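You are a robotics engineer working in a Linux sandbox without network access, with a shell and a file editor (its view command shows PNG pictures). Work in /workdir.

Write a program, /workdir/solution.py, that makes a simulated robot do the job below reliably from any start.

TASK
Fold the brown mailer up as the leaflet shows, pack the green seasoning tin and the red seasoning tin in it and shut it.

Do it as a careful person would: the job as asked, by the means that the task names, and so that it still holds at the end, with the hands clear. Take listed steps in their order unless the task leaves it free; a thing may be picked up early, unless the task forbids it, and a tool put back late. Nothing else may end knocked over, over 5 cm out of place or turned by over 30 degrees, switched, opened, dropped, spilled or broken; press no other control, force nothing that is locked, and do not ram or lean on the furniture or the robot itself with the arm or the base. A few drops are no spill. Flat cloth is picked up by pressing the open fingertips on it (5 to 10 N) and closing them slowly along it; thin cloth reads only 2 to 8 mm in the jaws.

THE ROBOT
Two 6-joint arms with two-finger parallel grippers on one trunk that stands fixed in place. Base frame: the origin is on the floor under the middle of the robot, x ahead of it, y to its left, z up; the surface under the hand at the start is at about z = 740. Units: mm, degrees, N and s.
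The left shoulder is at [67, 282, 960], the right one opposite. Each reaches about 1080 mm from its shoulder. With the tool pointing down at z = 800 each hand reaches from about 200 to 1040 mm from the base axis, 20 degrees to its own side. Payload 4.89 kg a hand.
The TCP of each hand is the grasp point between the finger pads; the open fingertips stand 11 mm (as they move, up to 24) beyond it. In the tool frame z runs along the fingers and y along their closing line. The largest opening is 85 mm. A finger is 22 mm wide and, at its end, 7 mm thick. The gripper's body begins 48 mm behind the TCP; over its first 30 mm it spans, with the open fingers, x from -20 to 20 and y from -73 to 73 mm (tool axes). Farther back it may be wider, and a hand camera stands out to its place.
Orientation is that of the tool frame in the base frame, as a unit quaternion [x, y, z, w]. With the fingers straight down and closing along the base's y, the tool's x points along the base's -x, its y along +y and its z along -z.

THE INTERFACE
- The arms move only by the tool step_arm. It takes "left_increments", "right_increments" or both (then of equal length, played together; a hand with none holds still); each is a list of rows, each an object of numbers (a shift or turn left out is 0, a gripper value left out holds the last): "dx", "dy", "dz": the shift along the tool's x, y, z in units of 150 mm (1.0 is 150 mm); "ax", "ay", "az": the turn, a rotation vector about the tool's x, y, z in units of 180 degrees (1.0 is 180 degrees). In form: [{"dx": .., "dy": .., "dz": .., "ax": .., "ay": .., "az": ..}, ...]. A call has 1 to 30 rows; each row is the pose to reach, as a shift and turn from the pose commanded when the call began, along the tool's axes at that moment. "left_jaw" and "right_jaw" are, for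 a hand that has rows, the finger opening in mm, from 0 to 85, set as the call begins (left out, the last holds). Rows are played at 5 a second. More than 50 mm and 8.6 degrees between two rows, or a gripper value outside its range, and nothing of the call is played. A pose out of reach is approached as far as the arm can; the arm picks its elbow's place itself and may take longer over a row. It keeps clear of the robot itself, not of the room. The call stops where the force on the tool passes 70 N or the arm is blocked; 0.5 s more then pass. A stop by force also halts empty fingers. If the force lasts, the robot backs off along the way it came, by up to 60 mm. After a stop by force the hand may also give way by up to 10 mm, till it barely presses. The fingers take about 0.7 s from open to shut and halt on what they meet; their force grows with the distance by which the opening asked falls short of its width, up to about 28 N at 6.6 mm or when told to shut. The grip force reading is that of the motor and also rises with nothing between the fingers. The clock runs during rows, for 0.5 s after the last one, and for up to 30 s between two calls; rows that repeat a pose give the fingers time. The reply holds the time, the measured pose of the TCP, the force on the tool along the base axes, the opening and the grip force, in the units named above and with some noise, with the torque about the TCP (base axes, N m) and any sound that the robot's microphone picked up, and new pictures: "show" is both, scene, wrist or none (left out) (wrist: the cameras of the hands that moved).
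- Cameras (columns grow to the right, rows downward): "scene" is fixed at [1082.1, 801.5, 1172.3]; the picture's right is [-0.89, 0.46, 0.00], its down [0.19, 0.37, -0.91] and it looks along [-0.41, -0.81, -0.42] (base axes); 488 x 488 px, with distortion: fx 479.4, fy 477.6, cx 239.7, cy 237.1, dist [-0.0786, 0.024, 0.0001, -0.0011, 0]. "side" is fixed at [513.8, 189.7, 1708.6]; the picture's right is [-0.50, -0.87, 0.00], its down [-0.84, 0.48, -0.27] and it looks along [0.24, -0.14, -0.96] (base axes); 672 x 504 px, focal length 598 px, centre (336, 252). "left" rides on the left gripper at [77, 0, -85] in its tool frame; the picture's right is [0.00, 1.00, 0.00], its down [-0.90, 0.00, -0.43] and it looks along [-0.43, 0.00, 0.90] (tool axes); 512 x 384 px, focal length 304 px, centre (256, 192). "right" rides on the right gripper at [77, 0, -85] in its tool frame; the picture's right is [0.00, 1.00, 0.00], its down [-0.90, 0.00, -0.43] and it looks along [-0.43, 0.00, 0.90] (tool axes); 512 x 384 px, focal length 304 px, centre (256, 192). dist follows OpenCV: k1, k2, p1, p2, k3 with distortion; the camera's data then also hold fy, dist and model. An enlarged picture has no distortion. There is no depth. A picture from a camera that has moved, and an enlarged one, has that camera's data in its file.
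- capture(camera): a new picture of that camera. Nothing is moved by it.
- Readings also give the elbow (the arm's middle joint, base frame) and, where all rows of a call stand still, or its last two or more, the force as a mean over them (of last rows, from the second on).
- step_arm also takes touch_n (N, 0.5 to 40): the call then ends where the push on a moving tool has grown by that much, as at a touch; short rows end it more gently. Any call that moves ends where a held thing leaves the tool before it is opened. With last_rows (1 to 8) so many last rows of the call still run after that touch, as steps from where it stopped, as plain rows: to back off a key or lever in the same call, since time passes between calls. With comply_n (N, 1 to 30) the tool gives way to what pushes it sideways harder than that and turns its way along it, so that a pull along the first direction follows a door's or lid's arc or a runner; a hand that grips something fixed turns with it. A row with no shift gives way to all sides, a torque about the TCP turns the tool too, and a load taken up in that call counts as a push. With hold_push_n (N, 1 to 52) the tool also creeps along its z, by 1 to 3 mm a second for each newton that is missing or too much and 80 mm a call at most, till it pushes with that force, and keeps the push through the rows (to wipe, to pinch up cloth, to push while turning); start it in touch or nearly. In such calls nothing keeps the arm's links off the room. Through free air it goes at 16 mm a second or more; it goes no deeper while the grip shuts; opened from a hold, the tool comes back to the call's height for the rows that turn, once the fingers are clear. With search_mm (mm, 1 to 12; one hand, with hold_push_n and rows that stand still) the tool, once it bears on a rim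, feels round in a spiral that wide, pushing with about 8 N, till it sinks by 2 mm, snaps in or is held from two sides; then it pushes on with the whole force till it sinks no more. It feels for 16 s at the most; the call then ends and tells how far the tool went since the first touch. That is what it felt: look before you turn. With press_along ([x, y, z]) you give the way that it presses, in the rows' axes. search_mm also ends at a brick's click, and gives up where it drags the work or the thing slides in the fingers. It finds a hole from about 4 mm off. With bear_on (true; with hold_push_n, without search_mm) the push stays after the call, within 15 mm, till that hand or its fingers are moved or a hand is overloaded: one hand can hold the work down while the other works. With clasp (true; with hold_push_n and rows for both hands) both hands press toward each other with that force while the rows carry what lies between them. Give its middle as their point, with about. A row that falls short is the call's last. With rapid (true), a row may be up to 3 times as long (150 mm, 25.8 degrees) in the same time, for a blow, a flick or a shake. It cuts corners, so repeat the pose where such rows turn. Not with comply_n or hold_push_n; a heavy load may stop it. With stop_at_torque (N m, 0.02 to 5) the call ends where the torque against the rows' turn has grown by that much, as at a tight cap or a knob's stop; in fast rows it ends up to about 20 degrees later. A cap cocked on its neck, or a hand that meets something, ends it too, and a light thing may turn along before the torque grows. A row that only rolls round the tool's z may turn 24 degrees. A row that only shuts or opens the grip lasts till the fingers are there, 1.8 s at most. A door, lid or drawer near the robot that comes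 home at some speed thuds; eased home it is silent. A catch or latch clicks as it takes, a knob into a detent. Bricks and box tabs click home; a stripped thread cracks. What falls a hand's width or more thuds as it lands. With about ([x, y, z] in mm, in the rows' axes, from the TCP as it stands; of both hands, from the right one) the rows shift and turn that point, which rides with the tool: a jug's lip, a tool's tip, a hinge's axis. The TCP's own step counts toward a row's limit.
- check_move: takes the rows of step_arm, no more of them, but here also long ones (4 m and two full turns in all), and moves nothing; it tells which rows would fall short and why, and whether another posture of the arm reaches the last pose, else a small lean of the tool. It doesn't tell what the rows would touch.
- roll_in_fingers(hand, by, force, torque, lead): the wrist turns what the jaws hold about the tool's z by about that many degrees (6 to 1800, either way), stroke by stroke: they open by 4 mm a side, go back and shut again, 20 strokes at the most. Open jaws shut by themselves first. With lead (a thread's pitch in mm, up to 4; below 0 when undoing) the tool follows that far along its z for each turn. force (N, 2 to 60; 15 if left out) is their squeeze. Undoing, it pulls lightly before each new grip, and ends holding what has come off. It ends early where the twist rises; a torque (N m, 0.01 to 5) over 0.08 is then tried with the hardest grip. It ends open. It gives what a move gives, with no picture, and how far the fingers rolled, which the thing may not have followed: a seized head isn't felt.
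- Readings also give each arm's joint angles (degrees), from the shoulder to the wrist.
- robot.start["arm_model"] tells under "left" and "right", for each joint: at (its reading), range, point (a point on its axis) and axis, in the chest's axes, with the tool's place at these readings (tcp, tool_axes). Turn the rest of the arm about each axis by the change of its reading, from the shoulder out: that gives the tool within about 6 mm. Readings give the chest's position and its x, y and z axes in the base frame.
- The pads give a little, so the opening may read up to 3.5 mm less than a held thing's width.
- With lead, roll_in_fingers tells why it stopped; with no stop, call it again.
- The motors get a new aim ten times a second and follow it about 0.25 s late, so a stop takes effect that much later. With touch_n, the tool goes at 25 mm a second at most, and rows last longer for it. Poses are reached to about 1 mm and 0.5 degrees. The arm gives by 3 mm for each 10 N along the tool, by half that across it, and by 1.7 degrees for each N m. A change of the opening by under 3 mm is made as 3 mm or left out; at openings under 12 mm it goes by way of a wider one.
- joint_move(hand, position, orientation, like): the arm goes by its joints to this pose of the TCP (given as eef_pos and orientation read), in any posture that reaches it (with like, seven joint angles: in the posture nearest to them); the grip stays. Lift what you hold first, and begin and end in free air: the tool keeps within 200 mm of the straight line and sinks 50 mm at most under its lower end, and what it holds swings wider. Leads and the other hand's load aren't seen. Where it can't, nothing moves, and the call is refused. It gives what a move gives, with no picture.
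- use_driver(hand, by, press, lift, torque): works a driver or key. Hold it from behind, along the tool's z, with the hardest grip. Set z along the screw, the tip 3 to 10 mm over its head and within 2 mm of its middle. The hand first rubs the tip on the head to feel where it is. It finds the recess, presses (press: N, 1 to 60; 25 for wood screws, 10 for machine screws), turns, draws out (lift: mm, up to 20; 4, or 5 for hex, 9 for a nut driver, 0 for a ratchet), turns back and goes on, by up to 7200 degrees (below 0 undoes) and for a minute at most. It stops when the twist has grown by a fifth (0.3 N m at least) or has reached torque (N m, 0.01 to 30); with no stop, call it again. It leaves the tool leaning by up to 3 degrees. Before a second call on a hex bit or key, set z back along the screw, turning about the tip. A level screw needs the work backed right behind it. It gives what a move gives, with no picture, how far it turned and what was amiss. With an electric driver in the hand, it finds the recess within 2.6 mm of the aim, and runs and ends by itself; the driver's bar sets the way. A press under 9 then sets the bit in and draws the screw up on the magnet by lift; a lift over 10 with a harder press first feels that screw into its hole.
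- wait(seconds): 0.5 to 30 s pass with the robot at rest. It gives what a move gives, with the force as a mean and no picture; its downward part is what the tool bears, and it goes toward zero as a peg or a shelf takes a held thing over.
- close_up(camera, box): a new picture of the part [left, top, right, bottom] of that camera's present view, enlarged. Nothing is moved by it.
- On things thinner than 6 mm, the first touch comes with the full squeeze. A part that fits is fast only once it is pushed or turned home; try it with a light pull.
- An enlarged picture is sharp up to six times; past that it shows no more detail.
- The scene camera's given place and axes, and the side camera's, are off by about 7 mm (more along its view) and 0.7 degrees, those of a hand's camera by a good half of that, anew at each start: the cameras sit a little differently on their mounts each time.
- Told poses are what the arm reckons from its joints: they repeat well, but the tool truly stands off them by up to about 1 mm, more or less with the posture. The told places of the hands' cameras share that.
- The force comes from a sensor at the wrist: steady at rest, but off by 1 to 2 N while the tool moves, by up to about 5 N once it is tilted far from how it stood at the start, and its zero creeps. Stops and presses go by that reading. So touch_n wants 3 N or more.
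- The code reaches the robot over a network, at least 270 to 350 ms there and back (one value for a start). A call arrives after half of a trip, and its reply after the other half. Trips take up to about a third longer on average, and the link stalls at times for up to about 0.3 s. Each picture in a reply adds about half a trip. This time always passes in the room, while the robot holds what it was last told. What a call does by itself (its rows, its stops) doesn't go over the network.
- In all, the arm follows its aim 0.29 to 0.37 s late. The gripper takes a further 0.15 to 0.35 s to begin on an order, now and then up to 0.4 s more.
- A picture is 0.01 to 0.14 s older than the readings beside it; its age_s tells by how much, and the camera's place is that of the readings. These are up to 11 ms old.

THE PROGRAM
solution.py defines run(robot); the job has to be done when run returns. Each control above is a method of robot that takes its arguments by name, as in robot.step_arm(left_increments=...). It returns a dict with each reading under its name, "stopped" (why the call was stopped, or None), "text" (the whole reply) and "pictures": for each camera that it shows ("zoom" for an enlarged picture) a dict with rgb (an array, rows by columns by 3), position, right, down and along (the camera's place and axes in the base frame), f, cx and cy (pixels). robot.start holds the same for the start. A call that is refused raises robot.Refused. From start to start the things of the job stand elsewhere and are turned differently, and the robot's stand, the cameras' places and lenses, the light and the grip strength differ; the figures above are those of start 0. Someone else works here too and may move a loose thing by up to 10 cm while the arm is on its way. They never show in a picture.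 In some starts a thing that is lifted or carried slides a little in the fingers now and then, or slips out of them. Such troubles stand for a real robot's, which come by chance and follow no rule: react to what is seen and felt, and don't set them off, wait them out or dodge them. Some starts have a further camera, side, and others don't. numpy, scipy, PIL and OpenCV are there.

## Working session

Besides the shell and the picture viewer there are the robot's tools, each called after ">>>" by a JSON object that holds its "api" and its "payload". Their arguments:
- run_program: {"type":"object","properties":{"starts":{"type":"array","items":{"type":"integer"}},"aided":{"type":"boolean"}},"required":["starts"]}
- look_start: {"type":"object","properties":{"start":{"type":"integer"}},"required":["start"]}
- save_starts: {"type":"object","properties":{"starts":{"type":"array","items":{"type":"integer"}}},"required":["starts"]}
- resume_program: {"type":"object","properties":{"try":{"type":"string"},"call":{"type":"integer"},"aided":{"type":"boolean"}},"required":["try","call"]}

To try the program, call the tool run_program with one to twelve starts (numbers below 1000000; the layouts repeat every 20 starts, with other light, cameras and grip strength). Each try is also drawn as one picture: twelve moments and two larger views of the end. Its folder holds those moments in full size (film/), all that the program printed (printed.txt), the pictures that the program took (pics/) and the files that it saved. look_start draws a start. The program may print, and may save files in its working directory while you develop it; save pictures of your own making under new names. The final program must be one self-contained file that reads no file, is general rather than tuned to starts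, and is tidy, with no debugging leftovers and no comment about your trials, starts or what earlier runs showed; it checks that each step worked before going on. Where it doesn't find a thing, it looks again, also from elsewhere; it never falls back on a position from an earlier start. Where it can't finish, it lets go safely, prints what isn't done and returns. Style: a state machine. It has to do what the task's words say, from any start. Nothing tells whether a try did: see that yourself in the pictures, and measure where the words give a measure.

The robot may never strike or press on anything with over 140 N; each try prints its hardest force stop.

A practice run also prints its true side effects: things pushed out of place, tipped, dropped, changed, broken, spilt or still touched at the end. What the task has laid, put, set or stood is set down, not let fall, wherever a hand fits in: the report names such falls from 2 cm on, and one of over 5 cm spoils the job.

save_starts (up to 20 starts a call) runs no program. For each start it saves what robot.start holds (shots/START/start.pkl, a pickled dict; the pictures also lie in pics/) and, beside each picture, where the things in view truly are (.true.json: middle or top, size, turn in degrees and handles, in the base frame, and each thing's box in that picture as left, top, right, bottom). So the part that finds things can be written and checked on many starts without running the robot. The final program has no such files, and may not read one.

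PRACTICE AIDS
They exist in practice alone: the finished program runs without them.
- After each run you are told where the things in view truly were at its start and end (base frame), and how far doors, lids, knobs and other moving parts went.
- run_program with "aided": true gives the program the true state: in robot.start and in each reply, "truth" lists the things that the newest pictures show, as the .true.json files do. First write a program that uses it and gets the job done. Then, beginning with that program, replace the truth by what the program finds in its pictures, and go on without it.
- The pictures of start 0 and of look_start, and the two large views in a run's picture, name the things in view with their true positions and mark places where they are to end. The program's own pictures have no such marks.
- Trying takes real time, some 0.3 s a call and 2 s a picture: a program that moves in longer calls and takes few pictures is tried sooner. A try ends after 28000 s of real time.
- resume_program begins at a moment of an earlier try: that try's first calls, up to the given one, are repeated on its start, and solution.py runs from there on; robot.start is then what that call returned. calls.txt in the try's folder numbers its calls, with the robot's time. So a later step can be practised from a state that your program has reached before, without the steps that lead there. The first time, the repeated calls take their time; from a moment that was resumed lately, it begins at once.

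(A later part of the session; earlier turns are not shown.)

>>> {"api": "run_program", "payload": {"starts": [4,6,8,12,13,15,16,18,19], "aided": false}}

```text
start 4: the program ran to its end; ended at 35 s after 16 calls; force stops 0; side effects: none; picture: runs/057_start4/film.png
truly, at the start (base frame, mm): brown mailer middle [801.0, 151.0, 741.0], turned -141.0 degrees; seasoning tin middle [644.0, -126.0, 756.0], turned 115.0 degrees; brown mailer inside top [804.0, 148.0, 743.0], turned -141.0 degrees; seasoning tin middle [553.0, -168.0, 756.0], turned 115.0 degrees; prep board middle [599.0, -147.0, 743.0], turned 115.0 degrees; brown mailer right front ear middle [660.0, 146.0, 741.0], turned to -0.0 degrees (shut 90.0, open 0.0); brown mailer right lid wing middle [825.0, -47.0, 741.0], turned to 0.0 degrees (shut 90.0, open 0.0); brown mailer right inner wall middle [650.0, 30.0, 741.0], turned to 0.0 degrees (shut 90.0, open 0.0); brown mailer front wall middle [748.0, 218.0, 741.0], turned to 0.0 degrees (shut 90.0, open 0.0); brown mailer right back ear middle [765.0, 15.0, 741.0], turned to 0.0 degrees (shut 90.0, open 0.0); brown mailer right wall top middle [677.0, 51.0, 741.0], turned to 0.0 degrees (shut 90.0, open 0.0); brown mailer right outer wall middle [704.0, 73.0, 741.0], turned to -0.0 degrees (shut 90.0, open 0.0); brown mailer left front ear middle [838.0, 288.0, 741.0], turned to -0.0 degrees (shut 90.0, open 0.0); brown mailer lid middle [907.0, 19.0, 741.0], turned to -0.0 degrees (shut 90.0, open 0.0); brown mailer tuck flap middle [957.0, -44.0, 741.0], turned to -0.0 degrees (shut 90.0, open 0.0); brown mailer back wall middle [855.0, 84.0, 741.0], turned to -0.0 degrees (shut 90.0, open 0.0)
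truly, at the end (base frame, mm): brown mailer middle [801.0, 151.0, 741.0], turned -141.0 degrees; seasoning tin middle [644.0, -126.0, 756.0], turned 115.0 degrees; brown mailer inside top [804.0, 148.0, 743.0], turned -141.0 degrees; seasoning tin middle [553.0, -168.0, 756.0], turned 115.0 degrees
truly, parts that move: brown mailer right front ear turns from 90 (shut) to 0 (open) degrees: -0 at the start, -0 to -0 on the way, -0 at the end; brown mailer right lid wing turns from 90 (shut) to 0 (open) degrees: 0 at the start, 0 to 0 on the way, 0 at the end; brown mailer right inner wall turns from 90 (shut) to 0 (open) degrees: 0 at the start, 0 to 0 on the way, 0 at the end; brown mailer front wall turns from 90 (shut) to 0 (open) degrees: 0 at the start, 0 to 0 on the way, 0 at the end; brown mailer right back ear turns from 90 (shut) to 0 (open) degrees: 0 at the start, 0 to 0 on the way, 0 at the end; brown mailer right wall top turns from 90 (shut) to 0 (open) degrees: 0 at the start, 0 to 0 on the way, 0 at the end; brown mailer right outer wall turns from 90 (shut) to 0 (open) degrees: -0 at the start, -0 to -0 on the way, -0 at the end; brown mailer left front ear turns from 90 (shut) to 0 (open) degrees: -0 at the start, -0 to -0 on the way, -0 at the end
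26

start 6: the program ran to its end; ended at 36 s after 16 calls; force stops 0; side effects: none; picture: runs/057_start6/film.png
truly, at the start (base frame, mm): brown mailer middle [388.0, 637.0, 741.0], turned -77.0 degrees; seasoning tin middle [518.0, 251.0, 756.0], turned 1.0 degrees; brown mailer inside top [392.0, 638.0, 743.0], turned -77.0 degrees; seasoning tin middle [516.0, 351.0, 756.0], turned 1.0 degrees; brown mailer left inner wall middle [344.0, 826.0, 741.0], turned to 0.0 degrees (shut 90.0, open 0.0); brown mailer left wall top middle [352.0, 792.0, 741.0], turned to 0.0 degrees (shut 90.0, open 0.0); brown mailer left front ear middle [281.0, 728.0, 741.0], turned to -0.0 degrees (shut 90.0, open 0.0); brown mailer left outer wall middle [360.0, 758.0, 741.0], turned to -0.0 degrees (shut 90.0, open 0.0); prep board middle [517.0, 301.0, 743.0], turned 1.0 degrees; brown mailer left back ear middle [444.0, 767.0, 741.0], turned to 0.0 degrees (shut 90.0, open 0.0); brown mailer front wall middle [305.0, 617.0, 741.0], turned to 0.0 degrees (shut 90.0, open 0.0)
truly, at the end (base frame, mm): brown mailer middle [388.0, 637.0, 741.0], turned -77.0 degrees; seasoning tin middle [518.0, 251.0, 756.0], turned 1.0 degrees; brown mailer inside top [392.0, 638.0, 743.0], turned -77.0 degrees; seasoning tin middle [516.0, 351.0, 756.0], turned 1.0 degrees; prep board middle [517.0, 301.0, 743.0], turned 1.0 degrees; brown mailer right inner wall middle [432.0, 448.0, 741.0], turned to 0.0 degrees (shut 90.0, open 0.0); brown mailer right wall top middle [424.0, 481.0, 741.0], turned to 0.0 degrees (shut 90.0, open 0.0)
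truly, parts that move: brown mailer left inner wall turns from 90 (shut) to 0 (open) degrees: 0 at the start, 0 to 0 on the way, 0 at the end; brown mailer left wall top turns from 90 (shut) to 0 (open) degrees: 0 at the start, 0 to 0 on the way, 0 at the end; brown mailer left front ear turns from 90 (shut) to 0 (open) degrees: -0 at the start, -0 to -0 on the way, -0 at the end; brown mailer left outer wall turns from 90 (shut) to 0 (open) degrees: -0 at the start, -0 to -0 on the way, -0 at the end; brown mailer left back ear turns from 90 (shut) to 0 (open) degrees: 0 at the start, 0 to 0 on the way, 0 at the end; brown mailer front wall turns from 90 (shut) to 0 (open) degrees: 0 at the start, 0 to 0 on the way, 0 at the end; brown mailer right inner wall turns from 90 (shut) to 0 (open) degrees: 0 at the start, 0 to 0 on the way, 0 at the end; brown mailer right wall top turns from 90 (shut) to 0 (open) degrees: 0 at the start, 0 to 0 on the way, 0 at the end
27

start 8: the program ran to its end; ended at 33 s after 16 calls; force stops 0; side effects: none; picture: runs/057_start8/film.png
truly, at the start (base frame, mm): brown mailer middle [781.0, 228.0, 741.0], turned -159.0 degrees; seasoning tin middle [590.0, -76.0, 756.0], turned -92.0 degrees; brown mailer inside top [782.0, 224.0, 743.0], turned -159.0 degrees; seasoning tin middle [690.0, -79.0, 756.0], turned -92.0 degrees; brown mailer right front ear middle [645.0, 267.0, 741.0], turned to -0.0 degrees (shut 90.0, open 0.0); prep board middle [640.0, -77.0, 743.0], turned -92.0 degrees; brown mailer front wall middle [751.0, 308.0, 741.0], turned to 0.0 degrees (shut 90.0, open 0.0); brown mailer right wall top middle [631.0, 172.0, 741.0], turned to 0.0 degrees (shut 90.0, open 0.0); brown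 mailer right outer wall middle [664.0, 184.0, 741.0], turned to -0.0 degrees (shut 90.0, open 0.0); brown mailer right inner wall middle [599.0, 160.0, 741.0], turned to 0.0 degrees (shut 90.0, open 0.0); brown mailer right lid wing middle [742.0, 32.0, 741.0], turned to 0.0 degrees (shut 90.0, open 0.0); brown mailer left front ear middle [858.0, 347.0, 741.0], turned to -0.0 degrees (shut 90.0, open 0.0); brown mailer right back ear middle [704.0, 109.0, 741.0], turned to 0.0 degrees (shut 90.0, open 0.0); brown mailer tuck flap middle [869.0, -5.0, 741.0], turned to -0.0 degrees (shut 90.0, open 0.0); brown mailer back wall middle [811.0, 148.0, 741.0], turned to -0.0 degrees (shut 90.0, open 0.0); brown mailer left outer wall middle [898.0, 272.0, 741.0], turned to -0.0 degrees (shut 90.0, open 0.0)
truly, at the end (base frame, mm): brown mailer middle [781.0, 228.0, 741.0], turned -159.0 degrees; seasoning tin middle [590.0, -76.0, 756.0], turned -92.0 degrees; brown mailer inside top [782.0, 224.0, 743.0], turned -159.0 degrees; seasoning tin middle [690.0, -79.0, 756.0], turned -92.0 degrees
truly, parts that move: brown mailer right front ear turns from 90 (shut) to 0 (open) degrees: -0 at the start, -0 to -0 on the way, -0 at the end; brown mailer front wall turns from 90 (shut) to 0 (open) degrees: 0 at the start, 0 to 0 on the way, 0 at the end; brown mailer right wall top turns from 90 (shut) to 0 (open) degrees: 0 at the start, 0 to 0 on the way, 0 at the end; brown mailer right outer wall turns from 90 (shut) to 0 (open) degrees: -0 at the start, -0 to -0 on the way, -0 at the end; brown mailer right inner wall turns from 90 (shut) to 0 (open) degrees: 0 at the start, 0 to 0 on the way, 0 at the end; brown mailer right lid wing turns from 90 (shut) to 0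 (open) degrees: 0 at the start, 0 to 0 on the way, 0 at the end; brown mailer left front ear turns from 90 (shut) to 0 (open) degrees: -0 at the start, -0 to -0 on the way, -0 at the end; brown mailer right back ear turns from 90 (shut) to 0 (open) degrees: 0 at the start, 0 to 0 on the way, 0 at the end
25

start 12: the program ran to its end; ended at 34 s after 16 calls; force stops 0; side effects: none; picture: runs/057_start12/film.png
truly, at the start (base frame, mm): brown mailer middle [435.0, 636.0, 741.0], turned -81.0 degrees; seasoning tin middle [473.0, 200.0, 756.0], turned -55.0 degrees; brown mailer inside top [439.0, 637.0, 743.0], turned -81.0 degrees; seasoning tin middle [555.0, 256.0, 756.0], turned -55.0 degrees; brown mailer right wall top middle [461.0, 478.0, 741.0], turned to 0.0 degrees (shut 90.0, open 0.0); brown mailer right outer wall middle [455.0, 513.0, 741.0], turned to -0.0 degrees (shut 90.0, open 0.0); brown mailer right inner wall middle [467.0, 445.0, 741.0], turned to 0.0 degrees (shut 90.0, open 0.0); brown mailer right back ear middle [536.0, 538.0, 741.0], turned to 0.0 degrees (shut 90.0, open 0.0); brown mailer right front ear middle [370.0, 510.0, 741.0], turned to -0.0 degrees (shut 90.0, open 0.0); brown mailer right lid wing middle [619.0, 560.0, 741.0], turned to 0.0 degrees (shut 90.0, open 0.0); brown mailer back wall middle [519.0, 650.0, 741.0], turned to -0.0 degrees (shut 90.0, open 0.0); brown mailer front wall middle [351.0, 622.0, 741.0], turned to 0.0 degrees (shut 90.0, open 0.0); brown mailer lid middle [602.0, 664.0, 741.0], turned to -0.0 degrees (shut 90.0, open 0.0); prep board middle [514.0, 228.0, 743.0], turned -56.0 degrees; brown mailer left back ear middle [499.0, 762.0, 741.0], turned to 0.0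 degrees (shut 90.0, open 0.0); brown mailer left outer wall middle [414.0, 759.0, 741.0], turned to -0.0 degrees (shut 90.0, open 0.0)
truly, at the end (base frame, mm): brown mailer middle [435.0, 636.0, 741.0], turned -81.0 degrees; seasoning tin middle [473.0, 200.0, 756.0], turned -55.0 degrees; brown mailer inside top [439.0, 637.0, 743.0], turned -81.0 degrees; seasoning tin middle [555.0, 256.0, 756.0], turned -55.0 degrees; brown mailer right inner wall middle [467.0, 445.0, 741.0], turned to 0.0 degrees (shut 90.0, open 0.0); prep board middle [514.0, 228.0, 743.0], turned -56.0 degrees; brown mailer right wall top middle [461.0, 478.0, 741.0], turned to 0.0 degrees (shut 90.0, open 0.0)
truly, parts that move: brown mailer right wall top turns from 90 (shut) to 0 (open) degrees: 0 at the start, 0 to 0 on the way, 0 at the end; brown mailer right outer wall turns from 90 (shut) to 0 (open) degrees: -0 at the start, -0 to -0 on the way, -0 at the end; brown mailer right inner wall turns from 90 (shut) to 0 (open) degrees: 0 at the start, 0 to 0 on the way, 0 at the end; brown mailer right back ear turns from 90 (shut) to 0 (open) degrees: 0 at the start, 0 to 0 on the way, 0 at the end; brown mailer right front ear turns from 90 (shut) to 0 (open) degrees: -0 at the start, -0 to -0 on the way, -0 at the end; brown mailer right lid wing turns from 90 (shut) to 0 (open) degrees: 0 at the start, 0 to 0 on the way, 0 at the end; brown mailer back wall turns from 90 (shut) to 0 (open) degrees: -0 at the start, -0 to -0 on the way, -0 at the end; brown mailer front wall turns from 90 (shut) to 0 (open) degrees: 0 at the start, 0 to 0 on the way, 0 at the end
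24

start 13: the program ran to its end; ended at 34 s after 16 calls; force stops 0; side effects: none; picture: runs/057_start13/film.png
truly, at the start (base frame, mm): brown mailer middle [755.0, 136.0, 741.0], turned -156.0 degrees; seasoning tin middle [576.0, -77.0, 756.0], turned 104.0 degrees; brown mailer inside top [756.0, 132.0, 743.0], turned -156.0 degrees; seasoning tin middle [479.0, -101.0, 756.0], turned 104.0 degrees; prep board middle [527.0, -89.0, 743.0], turned 104.0 degrees; brown mailer right front ear middle [616.0, 165.0, 741.0], turned to -0.0 degrees (shut 90.0, open 0.0); brown mailer front wall middle [720.0, 213.0, 741.0], turned to 0.0 degrees (shut 90.0, open 0.0); brown mailer right lid wing middle [729.0, -62.0, 741.0], turned to 0.0 degrees (shut 90.0, open 0.0); brown mailer right outer wall middle [641.0, 84.0, 741.0], turned to -0.0 degrees (shut 90.0, open 0.0); brown mailer right wall top middle [609.0, 69.0, 741.0], turned to 0.0 degrees (shut 90.0, open 0.0); brown mailer right inner wall middle [578.0, 55.0, 741.0], turned to 0.0 degrees (shut 90.0, open 0.0); brown mailer right back ear middle [686.0, 12.0, 741.0], turned to 0.0 degrees (shut 90.0, open 0.0); brown mailer left front ear middle [824.0, 259.0, 741.0], turned to -0.0 degrees (shut 90.0, open 0.0); brown mailer back wall middle [790.0, 58.0, 741.0], turned to -0.0 degrees (shut 90.0, open 0.0); brown mailer tuck flap middle [858.0, -92.0, 741.0], turned to -0.0 degrees (shut 90.0, open 0.0); brown mailer lid middle [825.0, -19.0, 741.0], turned to -0.0 degrees (shut 90.0, open 0.0)
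truly, at the end (base frame, mm): brown mailer middle [755.0, 136.0, 741.0], turned -156.0 degrees; seasoning tin middle [576.0, -77.0, 756.0], turned 104.0 degrees; brown mailer inside top [756.0, 132.0, 743.0], turned -156.0 degrees; seasoning tin middle [479.0, -101.0, 756.0], turned 104.0 degrees
truly, parts that move: brown mailer right front ear turns from 90 (shut) to 0 (open) degrees: -0 at the start, -0 to -0 on the way, -0 at the end; brown mailer front wall turns from 90 (shut) to 0 (open) degrees: 0 at the start, 0 to 0 on the way, 0 at the end; brown mailer right lid wing turns from 90 (shut) to 0 (open) degrees: 0 at the start, 0 to 0 on the way, 0 at the end; brown mailer right outer wall turns from 90 (shut) to 0 (open) degrees: -0 at the start, -0 to -0 on the way, -0 at the end; brown mailer right wall top turns from 90 (shut) to 0 (open) degrees: 0 at the start, 0 to 0 on the way, 0 at the end; brown mailer right inner wall turns from 90 (shut) to 0 (open) degrees: 0 at the start, 0 to 0 on the way, 0 at the end; brown mailer right back ear turns from 90 (shut) to 0 (open) degrees: 0 at the start, 0 to 0 on the way, 0 at the end; brown mailer left front ear turns from 90 (shut) to 0 (open) degrees: -0 at the start, -0 to -0 on the way, -0 at the end
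26

start 15: the program ran to its end; ended at 36 s after 16 calls; force stops 0; side effects: none; picture: runs/057_start15/film.png
truly, at the start (base frame, mm): brown mailer middle [429.0, 623.0, 741.0], turned -99.0 degrees; seasoning tin middle [454.0, 234.0, 756.0], turned -2.0 degrees; brown mailer inside top [433.0, 623.0, 743.0], turned -99.0 degrees; seasoning tin middle [457.0, 334.0, 756.0], turned -2.0 degrees; brown mailer left front ear middle [363.0, 749.0, 741.0], turned to -0.0 degrees (shut 90.0, open 0.0); brown mailer left outer wall middle [448.0, 747.0, 741.0], turned to -0.0 degrees (shut 90.0, open 0.0); brown mailer front wall middle [345.0, 636.0, 741.0], turned to 0.0 degrees (shut 90.0, open 0.0); brown mailer left wall top middle [454.0, 781.0, 741.0], turned to 0.0 degrees (shut 90.0, open 0.0); brown mailer left inner wall middle [459.0, 815.0, 741.0], turned to 0.0 degrees (shut 90.0, open 0.0); brown mailer left back ear middle [530.0, 723.0, 741.0], turned to 0.0 degrees (shut 90.0, open 0.0); brown mailer right front ear middle [328.0, 524.0, 741.0], turned to -0.0 degrees (shut 90.0, open 0.0); brown mailer back wall middle [514.0, 610.0, 741.0], turned to -0.0 degrees (shut 90.0, open 0.0); prep board middle [455.0, 284.0, 743.0], turned -2.0 degrees; brown mailer right outer wall middle [410.0, 500.0, 741.0], turned to -0.0 degrees (shut 90.0, open 0.0); brown mailer left lid wing middle [613.0, 701.0, 741.0], turned to 0.0 degrees (shut 90.0, open 0.0)
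truly, at the end (base frame, mm): brown mailer middle [429.0, 623.0, 741.0], turned -99.0 degrees; seasoning tin middle [454.0, 234.0, 756.0], turned -2.0 degrees; brown mailer inside top [433.0, 623.0, 743.0], turned -99.0 degrees; seasoning tin middle [457.0, 334.0, 756.0], turned -2.0 degrees; prep board middle [455.0, 284.0, 743.0], turned -2.0 degrees; brown mailer right inner wall middle [399.0, 431.0, 741.0], turned to 0.0 degrees (shut 90.0, open 0.0); brown mailer right wall top middle [404.0, 465.0, 741.0], turned to 0.0 degrees (shut 90.0, open 0.0)
truly, parts that move: brown mailer left front ear turns from 90 (shut) to 0 (open) degrees: -0 at the start, -0 to -0 on the way, -0 at the end; brown mailer left outer wall turns from 90 (shut) to 0 (open) degrees: -0 at the start, -0 to -0 on the way, -0 at the end; brown mailer front wall turns from 90 (shut) to 0 (open) degrees: 0 at the start, 0 to 0 on the way, 0 at the end; brown mailer left wall top turns from 90 (shut) to 0 (open) degrees: 0 at the start, 0 to 0 on the way, 0 at the end; brown mailer left inner wall turns from 90 (shut) to 0 (open) degrees: 0 at the start, 0 to 0 on the way, 0 at the end; brown mailer left back ear turns from 90 (shut) to 0 (open) degrees: 0 at the start, 0 to 0 on the way, 0 at the end; brown mailer right front ear turns from 90 (shut) to 0 (open) degrees: -0 at the start, -0 to -0 on the way, -0 at the end; brown mailer back wall turns from 90 (shut) to 0 (open) degrees: -0 at the start, -0 to -0 on the way, -0 at the end
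28

start 16: the program ran to its end; ended at 34 s after 16 calls; force stops 0; side effects: none; picture: runs/057_start16/film.png
truly, at the start (base frame, mm): brown mailer middle [420.0, 658.0, 741.0], turned -84.0 degrees; seasoning tin middle [465.0, 324.0, 756.0], turned -136.0 degrees; brown mailer inside top [424.0, 658.0, 743.0], turned -84.0 degrees; seasoning tin middle [534.0, 252.0, 756.0], turned -136.0 degrees; brown mailer right front ear middle [347.0, 537.0, 741.0], turned to -0.0 degrees (shut 90.0, open 0.0); brown mailer right wall top middle [436.0, 499.0, 741.0], turned to 0.0 degrees (shut 90.0, open 0.0); brown mailer right outer wall middle [432.0, 534.0, 741.0], turned to -0.0 degrees (shut 90.0, open 0.0); brown mailer right inner wall middle [439.0, 465.0, 741.0], turned to 0.0 degrees (shut 90.0, open 0.0); prep board middle [499.0, 288.0, 743.0], turned -136.0 degrees; brown mailer front wall middle [335.0, 650.0, 741.0], turned to 0.0 degrees (shut 90.0, open 0.0); brown mailer right back ear middle [515.0, 553.0, 741.0], turned to 0.0 degrees (shut 90.0, open 0.0); brown mailer back wall middle [505.0, 666.0, 741.0], turned to -0.0 degrees (shut 90.0, open 0.0); brown mailer left front ear middle [325.0, 763.0, 741.0], turned to -0.0 degrees (shut 90.0, open 0.0); brown mailer right lid wing middle [599.0, 570.0, 741.0], turned to 0.0 degrees (shut 90.0, open 0.0); brown mailer left outer wall middle [408.0, 782.0, 741.0], turned to -0.0 degrees (shut 90.0, open 0.0); brown mailer lid middle [589.0, 675.0, 741.0], turned to -0.0 degrees (shut 90.0, open 0.0)
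truly, at the end (base frame, mm): brown mailer middle [420.0, 658.0, 741.0], turned -84.0 degrees; seasoning tin middle [465.0, 324.0, 756.0], turned -136.0 degrees; brown mailer inside top [424.0, 658.0, 743.0], turned -84.0 degrees; seasoning tin middle [534.0, 252.0, 756.0], turned -136.0 degrees; prep board middle [499.0, 288.0, 743.0], turned -136.0 degrees; brown mailer right inner wall middle [439.0, 465.0, 741.0], turned to 0.0 degrees (shut 90.0, open 0.0)
truly, parts that move: brown mailer right front ear turns from 90 (shut) to 0 (open) degrees: -0 at the start, -0 to -0 on the way, -0 at the end; brown mailer right wall top turns from 90 (shut) to 0 (open) degrees: 0 at the start, 0 to 0 on the way, 0 at the end; brown mailer right outer wall turns from 90 (shut) to 0 (open) degrees: -0 at the start, -0 to -0 on the way, -0 at the end; brown mailer right inner wall turns from 90 (shut) to 0 (open) degrees: 0 at the start, 0 to 0 on the way, 0 at the end; brown mailer front wall turns from 90 (shut) to 0 (open) degrees: 0 at the start, 0 to 0 on the way, 0 at the end; brown mailer right back ear turns from 90 (shut) to 0 (open) degrees: 0 at the start, 0 to 0 on the way, 0 at the end; brown mailer back wall turns from 90 (shut) to 0 (open) degrees: -0 at the start, -0 to -0 on the way, -0 at the end; brown mailer left front ear turns from 90 (shut) to 0 (open) degrees: -0 at the start, -0 to -0 on the way, -0 at the end
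26

start 18: the program ran to its end; ended at 34 s after 16 calls; force stops 0; side effects: none; picture: runs/057_start18/film.png
truly, at the start (base frame, mm): brown mailer middle [801.0, 184.0, 741.0], turned -161.0 degrees; seasoning tin middle [550.0, -139.0, 756.0], turned -103.0 degrees; brown mailer inside top [802.0, 180.0, 743.0], turned -161.0 degrees; seasoning tin middle [647.0, -162.0, 756.0], turned -103.0 degrees; prep board middle [598.0, -150.0, 743.0], turned -103.0 degrees; brown mailer right front ear middle [666.0, 227.0, 741.0], turned to -0.0 degrees (shut 90.0, open 0.0); brown mailer front wall middle [773.0, 265.0, 741.0], turned to 0.0 degrees (shut 90.0, open 0.0); brown mailer right outer wall middle [682.0, 144.0, 741.0], turned to -0.0 degrees (shut 90.0, open 0.0); brown mailer right wall top middle [649.0, 132.0, 741.0], turned to 0.0 degrees (shut 90.0, open 0.0); brown mailer left front ear middle [881.0, 300.0, 741.0], turned to -0.0 degrees (shut 90.0, open 0.0); brown mailer right lid wing middle [756.0, -10.0, 741.0], turned to 0.0 degrees (shut 90.0, open 0.0); brown mailer right inner wall middle [617.0, 121.0, 741.0], turned to 0.0 degrees (shut 90.0, open 0.0); mailer leaflet middle [1006.0, -215.0, 873.0], turned -135.0 degrees; brown mailer tuck flap middle [881.0, -52.0, 741.0], turned to -0.0 degrees (shut 90.0, open 0.0); brown mailer right back ear middle [720.0, 68.0, 741.0], turned to 0.0 degrees (shut 90.0, open 0.0); brown mailer left outer wall middle [919.0, 224.0, 741.0], turned to -0.0 degrees (shut 90.0, open 0.0)
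truly, at the end (base frame, mm): brown mailer middle [801.0, 184.0, 741.0], turned -161.0 degrees; seasoning tin middle [550.0, -139.0, 756.0], turned -103.0 degrees; brown mailer inside top [802.0, 180.0, 743.0], turned -161.0 degrees; seasoning tin middle [647.0, -162.0, 756.0], turned -103.0 degrees
truly, parts that move: brown mailer right front ear turns from 90 (shut) to 0 (open) degrees: -0 at the start, -0 to -0 on the way, -0 at the end; brown mailer front wall turns from 90 (shut) to 0 (open) degrees: 0 at the start, 0 to 0 on the way, 0 at the end; brown mailer right outer wall turns from 90 (shut) to 0 (open) degrees: -0 at the start, -0 to -0 on the way, -0 at the end; brown mailer right wall top turns from 90 (shut) to 0 (open) degrees: 0 at the start, 0 to 0 on the way, 0 at the end; brown mailer left front ear turns from 90 (shut) to 0 (open) degrees: -0 at the start, -0 to -0 on the way, -0 at the end; brown mailer right lid wing turns from 90 (shut) to 0 (open) degrees: 0 at the start, 0 to 0 on the way, 0 at the end; brown mailer right inner wall turns from 90 (shut) to 0 (open) degrees: 0 at the start, 0 to 0 on the way, 0 at the end; brown mailer tuck flap turns from 90 (shut) to 0 (open) degrees: -0 at the start, -0 to -0 on the way, -0 at the end
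27

start 19: the program ran to its end; ended at 34 s after 16 calls; force stops 0; side effects: none; picture: runs/057_start19/film.png
truly, at the start (base frame, mm): brown mailer middle [755.0, 68.0, 741.0], turned -74.0 degrees; seasoning tin middle [629.0, -246.0, 756.0], turned 16.0 degrees; brown mailer inside top [759.0, 69.0, 743.0], turned -74.0 degrees; seasoning tin middle [602.0, -149.0, 756.0], turned 16.0 degrees; brown mailer left wall top middle [710.0, 222.0, 741.0], turned to 0.0 degrees (shut 90.0, open 0.0); brown mailer left inner wall middle [701.0, 255.0, 741.0], turned to 0.0 degrees (shut 90.0, open 0.0); brown mailer left outer wall middle [720.0, 188.0, 741.0], turned to -0.0 degrees (shut 90.0, open 0.0); brown mailer left front ear middle [643.0, 154.0, 741.0], turned to -0.0 degrees (shut 90.0, open 0.0); brown mailer left back ear middle [804.0, 201.0, 741.0], turned to 0.0 degrees (shut 90.0, open 0.0); prep board middle [615.0, -198.0, 743.0], turned 16.0 degrees; brown mailer front wall middle [674.0, 44.0, 741.0], turned to 0.0 degrees (shut 90.0, open 0.0); brown mailer left lid wing middle [889.0, 217.0, 741.0], turned to 0.0 degrees (shut 90.0, open 0.0); brown mailer back wall middle [838.0, 92.0, 741.0], turned to -0.0 degrees (shut 90.0, open 0.0); brown mailer right front ear middle [707.0, -65.0, 741.0], turned to -0.0 degrees (shut 90.0, open 0.0); brown mailer right inner wall middle [810.0, -118.0, 741.0], turned to 0.0 degrees (shut 90.0, open 0.0); brown mailer lid middle [918.0, 116.0, 741.0], turned to -0.0 degrees (shut 90.0, open 0.0)
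truly, at the end (base frame, mm): brown mailer middle [755.0, 68.0, 741.0], turned -74.0 degrees; seasoning tin middle [629.0, -246.0, 756.0], turned 16.0 degrees; brown mailer inside top [759.0, 69.0, 743.0], turned -74.0 degrees; seasoning tin middle [602.0, -149.0, 756.0], turned 16.0 degrees
truly, parts that move: brown mailer left wall top turns from 90 (shut) to 0 (open) degrees: 0 at the start, 0 to 0 on the way, 0 at the end; brown mailer left inner wall turns from 90 (shut) to 0 (open) degrees: 0 at the start, 0 to 0 on the way, 0 at the end; brown mailer left outer wall turns from 90 (shut) to 0 (open) degrees: -0 at the start, -0 to -0 on the way, -0 at the end; brown mailer left front ear turns from 90 (shut) to 0 (open) degrees: -0 at the start, -0 to -0 on the way, -0 at the end; brown mailer left back ear turns from 90 (shut) to 0 (open) degrees: 0 at the start, 0 to 0 on the way, 0 at the end; brown mailer front wall turns from 90 (shut) to 0 (open) degrees: 0 at the start, 0 to 0 on the way, 0 at the end; brown mailer left lid wing turns from 90 (shut) to 0 (open) degrees: 0 at the start, 0 to 0 on the way, 0 at the end; brown mailer back wall turns from 90 (shut) to 0 (open) degrees: -0 at the start, -0 to -0 on the way, -0 at the end
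25
```

```bash
cd /workdir && ls src dev && cat mk.sh && wc -l src/* dev/*.py
```

```text
dev:
a_geom.py
b_arm.py
c_mailer.py
col.py
e1.py
e10.py
e11.py
e12.py
e13.py
e14.py
e15.py
e16.py
e17.py
e18.py
e19.py
e2.py
e20.py
e21.py
e22.py
e23.py
e24.py
e25.py
e26.py
e27.py
e28.py
e29.py
e3.py
e30.py
e31.py
e32.py
e33.py
e34.py
e35.py
e36.py
e37.py
e38.py
e39.py
e4.py
e40.py
e41.py
e42.py
e43.py
e44.py
e5.py
e6.py
e7.py
e8.py
e9.py
lib0.py
off.py
p1.py
p2.py
p3.py
p4.py
p5.py
s1.py
x_bot.py

src:
a_geom.py
b_arm.py
#!/bin/bash
# experiment build: geometry + arm + dev bot + given experiment files
cd /workdir
python3 - "$@" <<'P'
import pickle,sys
d=pickle.load(open('shots/0/start.pkl','rb'))
s=open('dev/a_geom.py').read()+open('dev/b_arm.py').read()+open('dev/c_mailer.py').read()+'START='+repr({k:d[k] for k in('arm_model','chest position')})+'\n'+open('dev/x_bot.py').read()
for f in sys.argv[1:]: s+=open('dev/'+f+'.py').read()
open('solution.py','w').write(s)
P
python3 -c "import solution"
  123 src/a_geom.py
  269 src/b_arm.py
   90 dev/a_geom.py
   56 dev/b_arm.py
   47 dev/c_mailer.py
   49 dev/col.py
   22 dev/e1.py
   20 dev/e10.py
   17 dev/e11.py
   24 dev/e12.py
   10 dev/e13.py
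   16 dev/e14.py
    8 dev/e15.py
    9 dev/e16.py
   17 dev/e17.py
   15 dev/e18.py
    6 dev/e19.py
   32 dev/e2.py
    8 dev/e20.py
    6 dev/e21.py
   11 dev/e22.py
   11 dev/e23.py
   19 dev/e24.py
    7 dev/e25.py
    4 dev/e26.py
    5 dev/e27.py
    3 dev/e28.py
    3 dev/e29.py
   31 dev/e3.py
    5 dev/e30.py
    8 dev/e31.py
    7 dev/e32.py
    5 dev/e33.py
    9 dev/e34.py
    8 dev/e35.py
   10 dev/e36.py
    2 dev/e37.py
    8 dev/e38.py
   10 dev/e39.py
   28 dev/e4.py
    5 dev/e40.py
    5 dev/e41.py
    4 dev/e42.py
    6 dev/e43.py
   11 dev/e44.py
   40 dev/e5.py
   21 dev/e6.py
   36 dev/e7.py
   14 dev/e8.py
   17 dev/e9.py
   72 dev/lib0.py
    5 dev/off.py
  137 dev/p1.py
  138 dev/p2.py
   29 dev/p3.py
   41 dev/p4.py
   33 dev/p5.py
   13 dev/s1.py
   70 dev/x_bot.py
 1735 total
```

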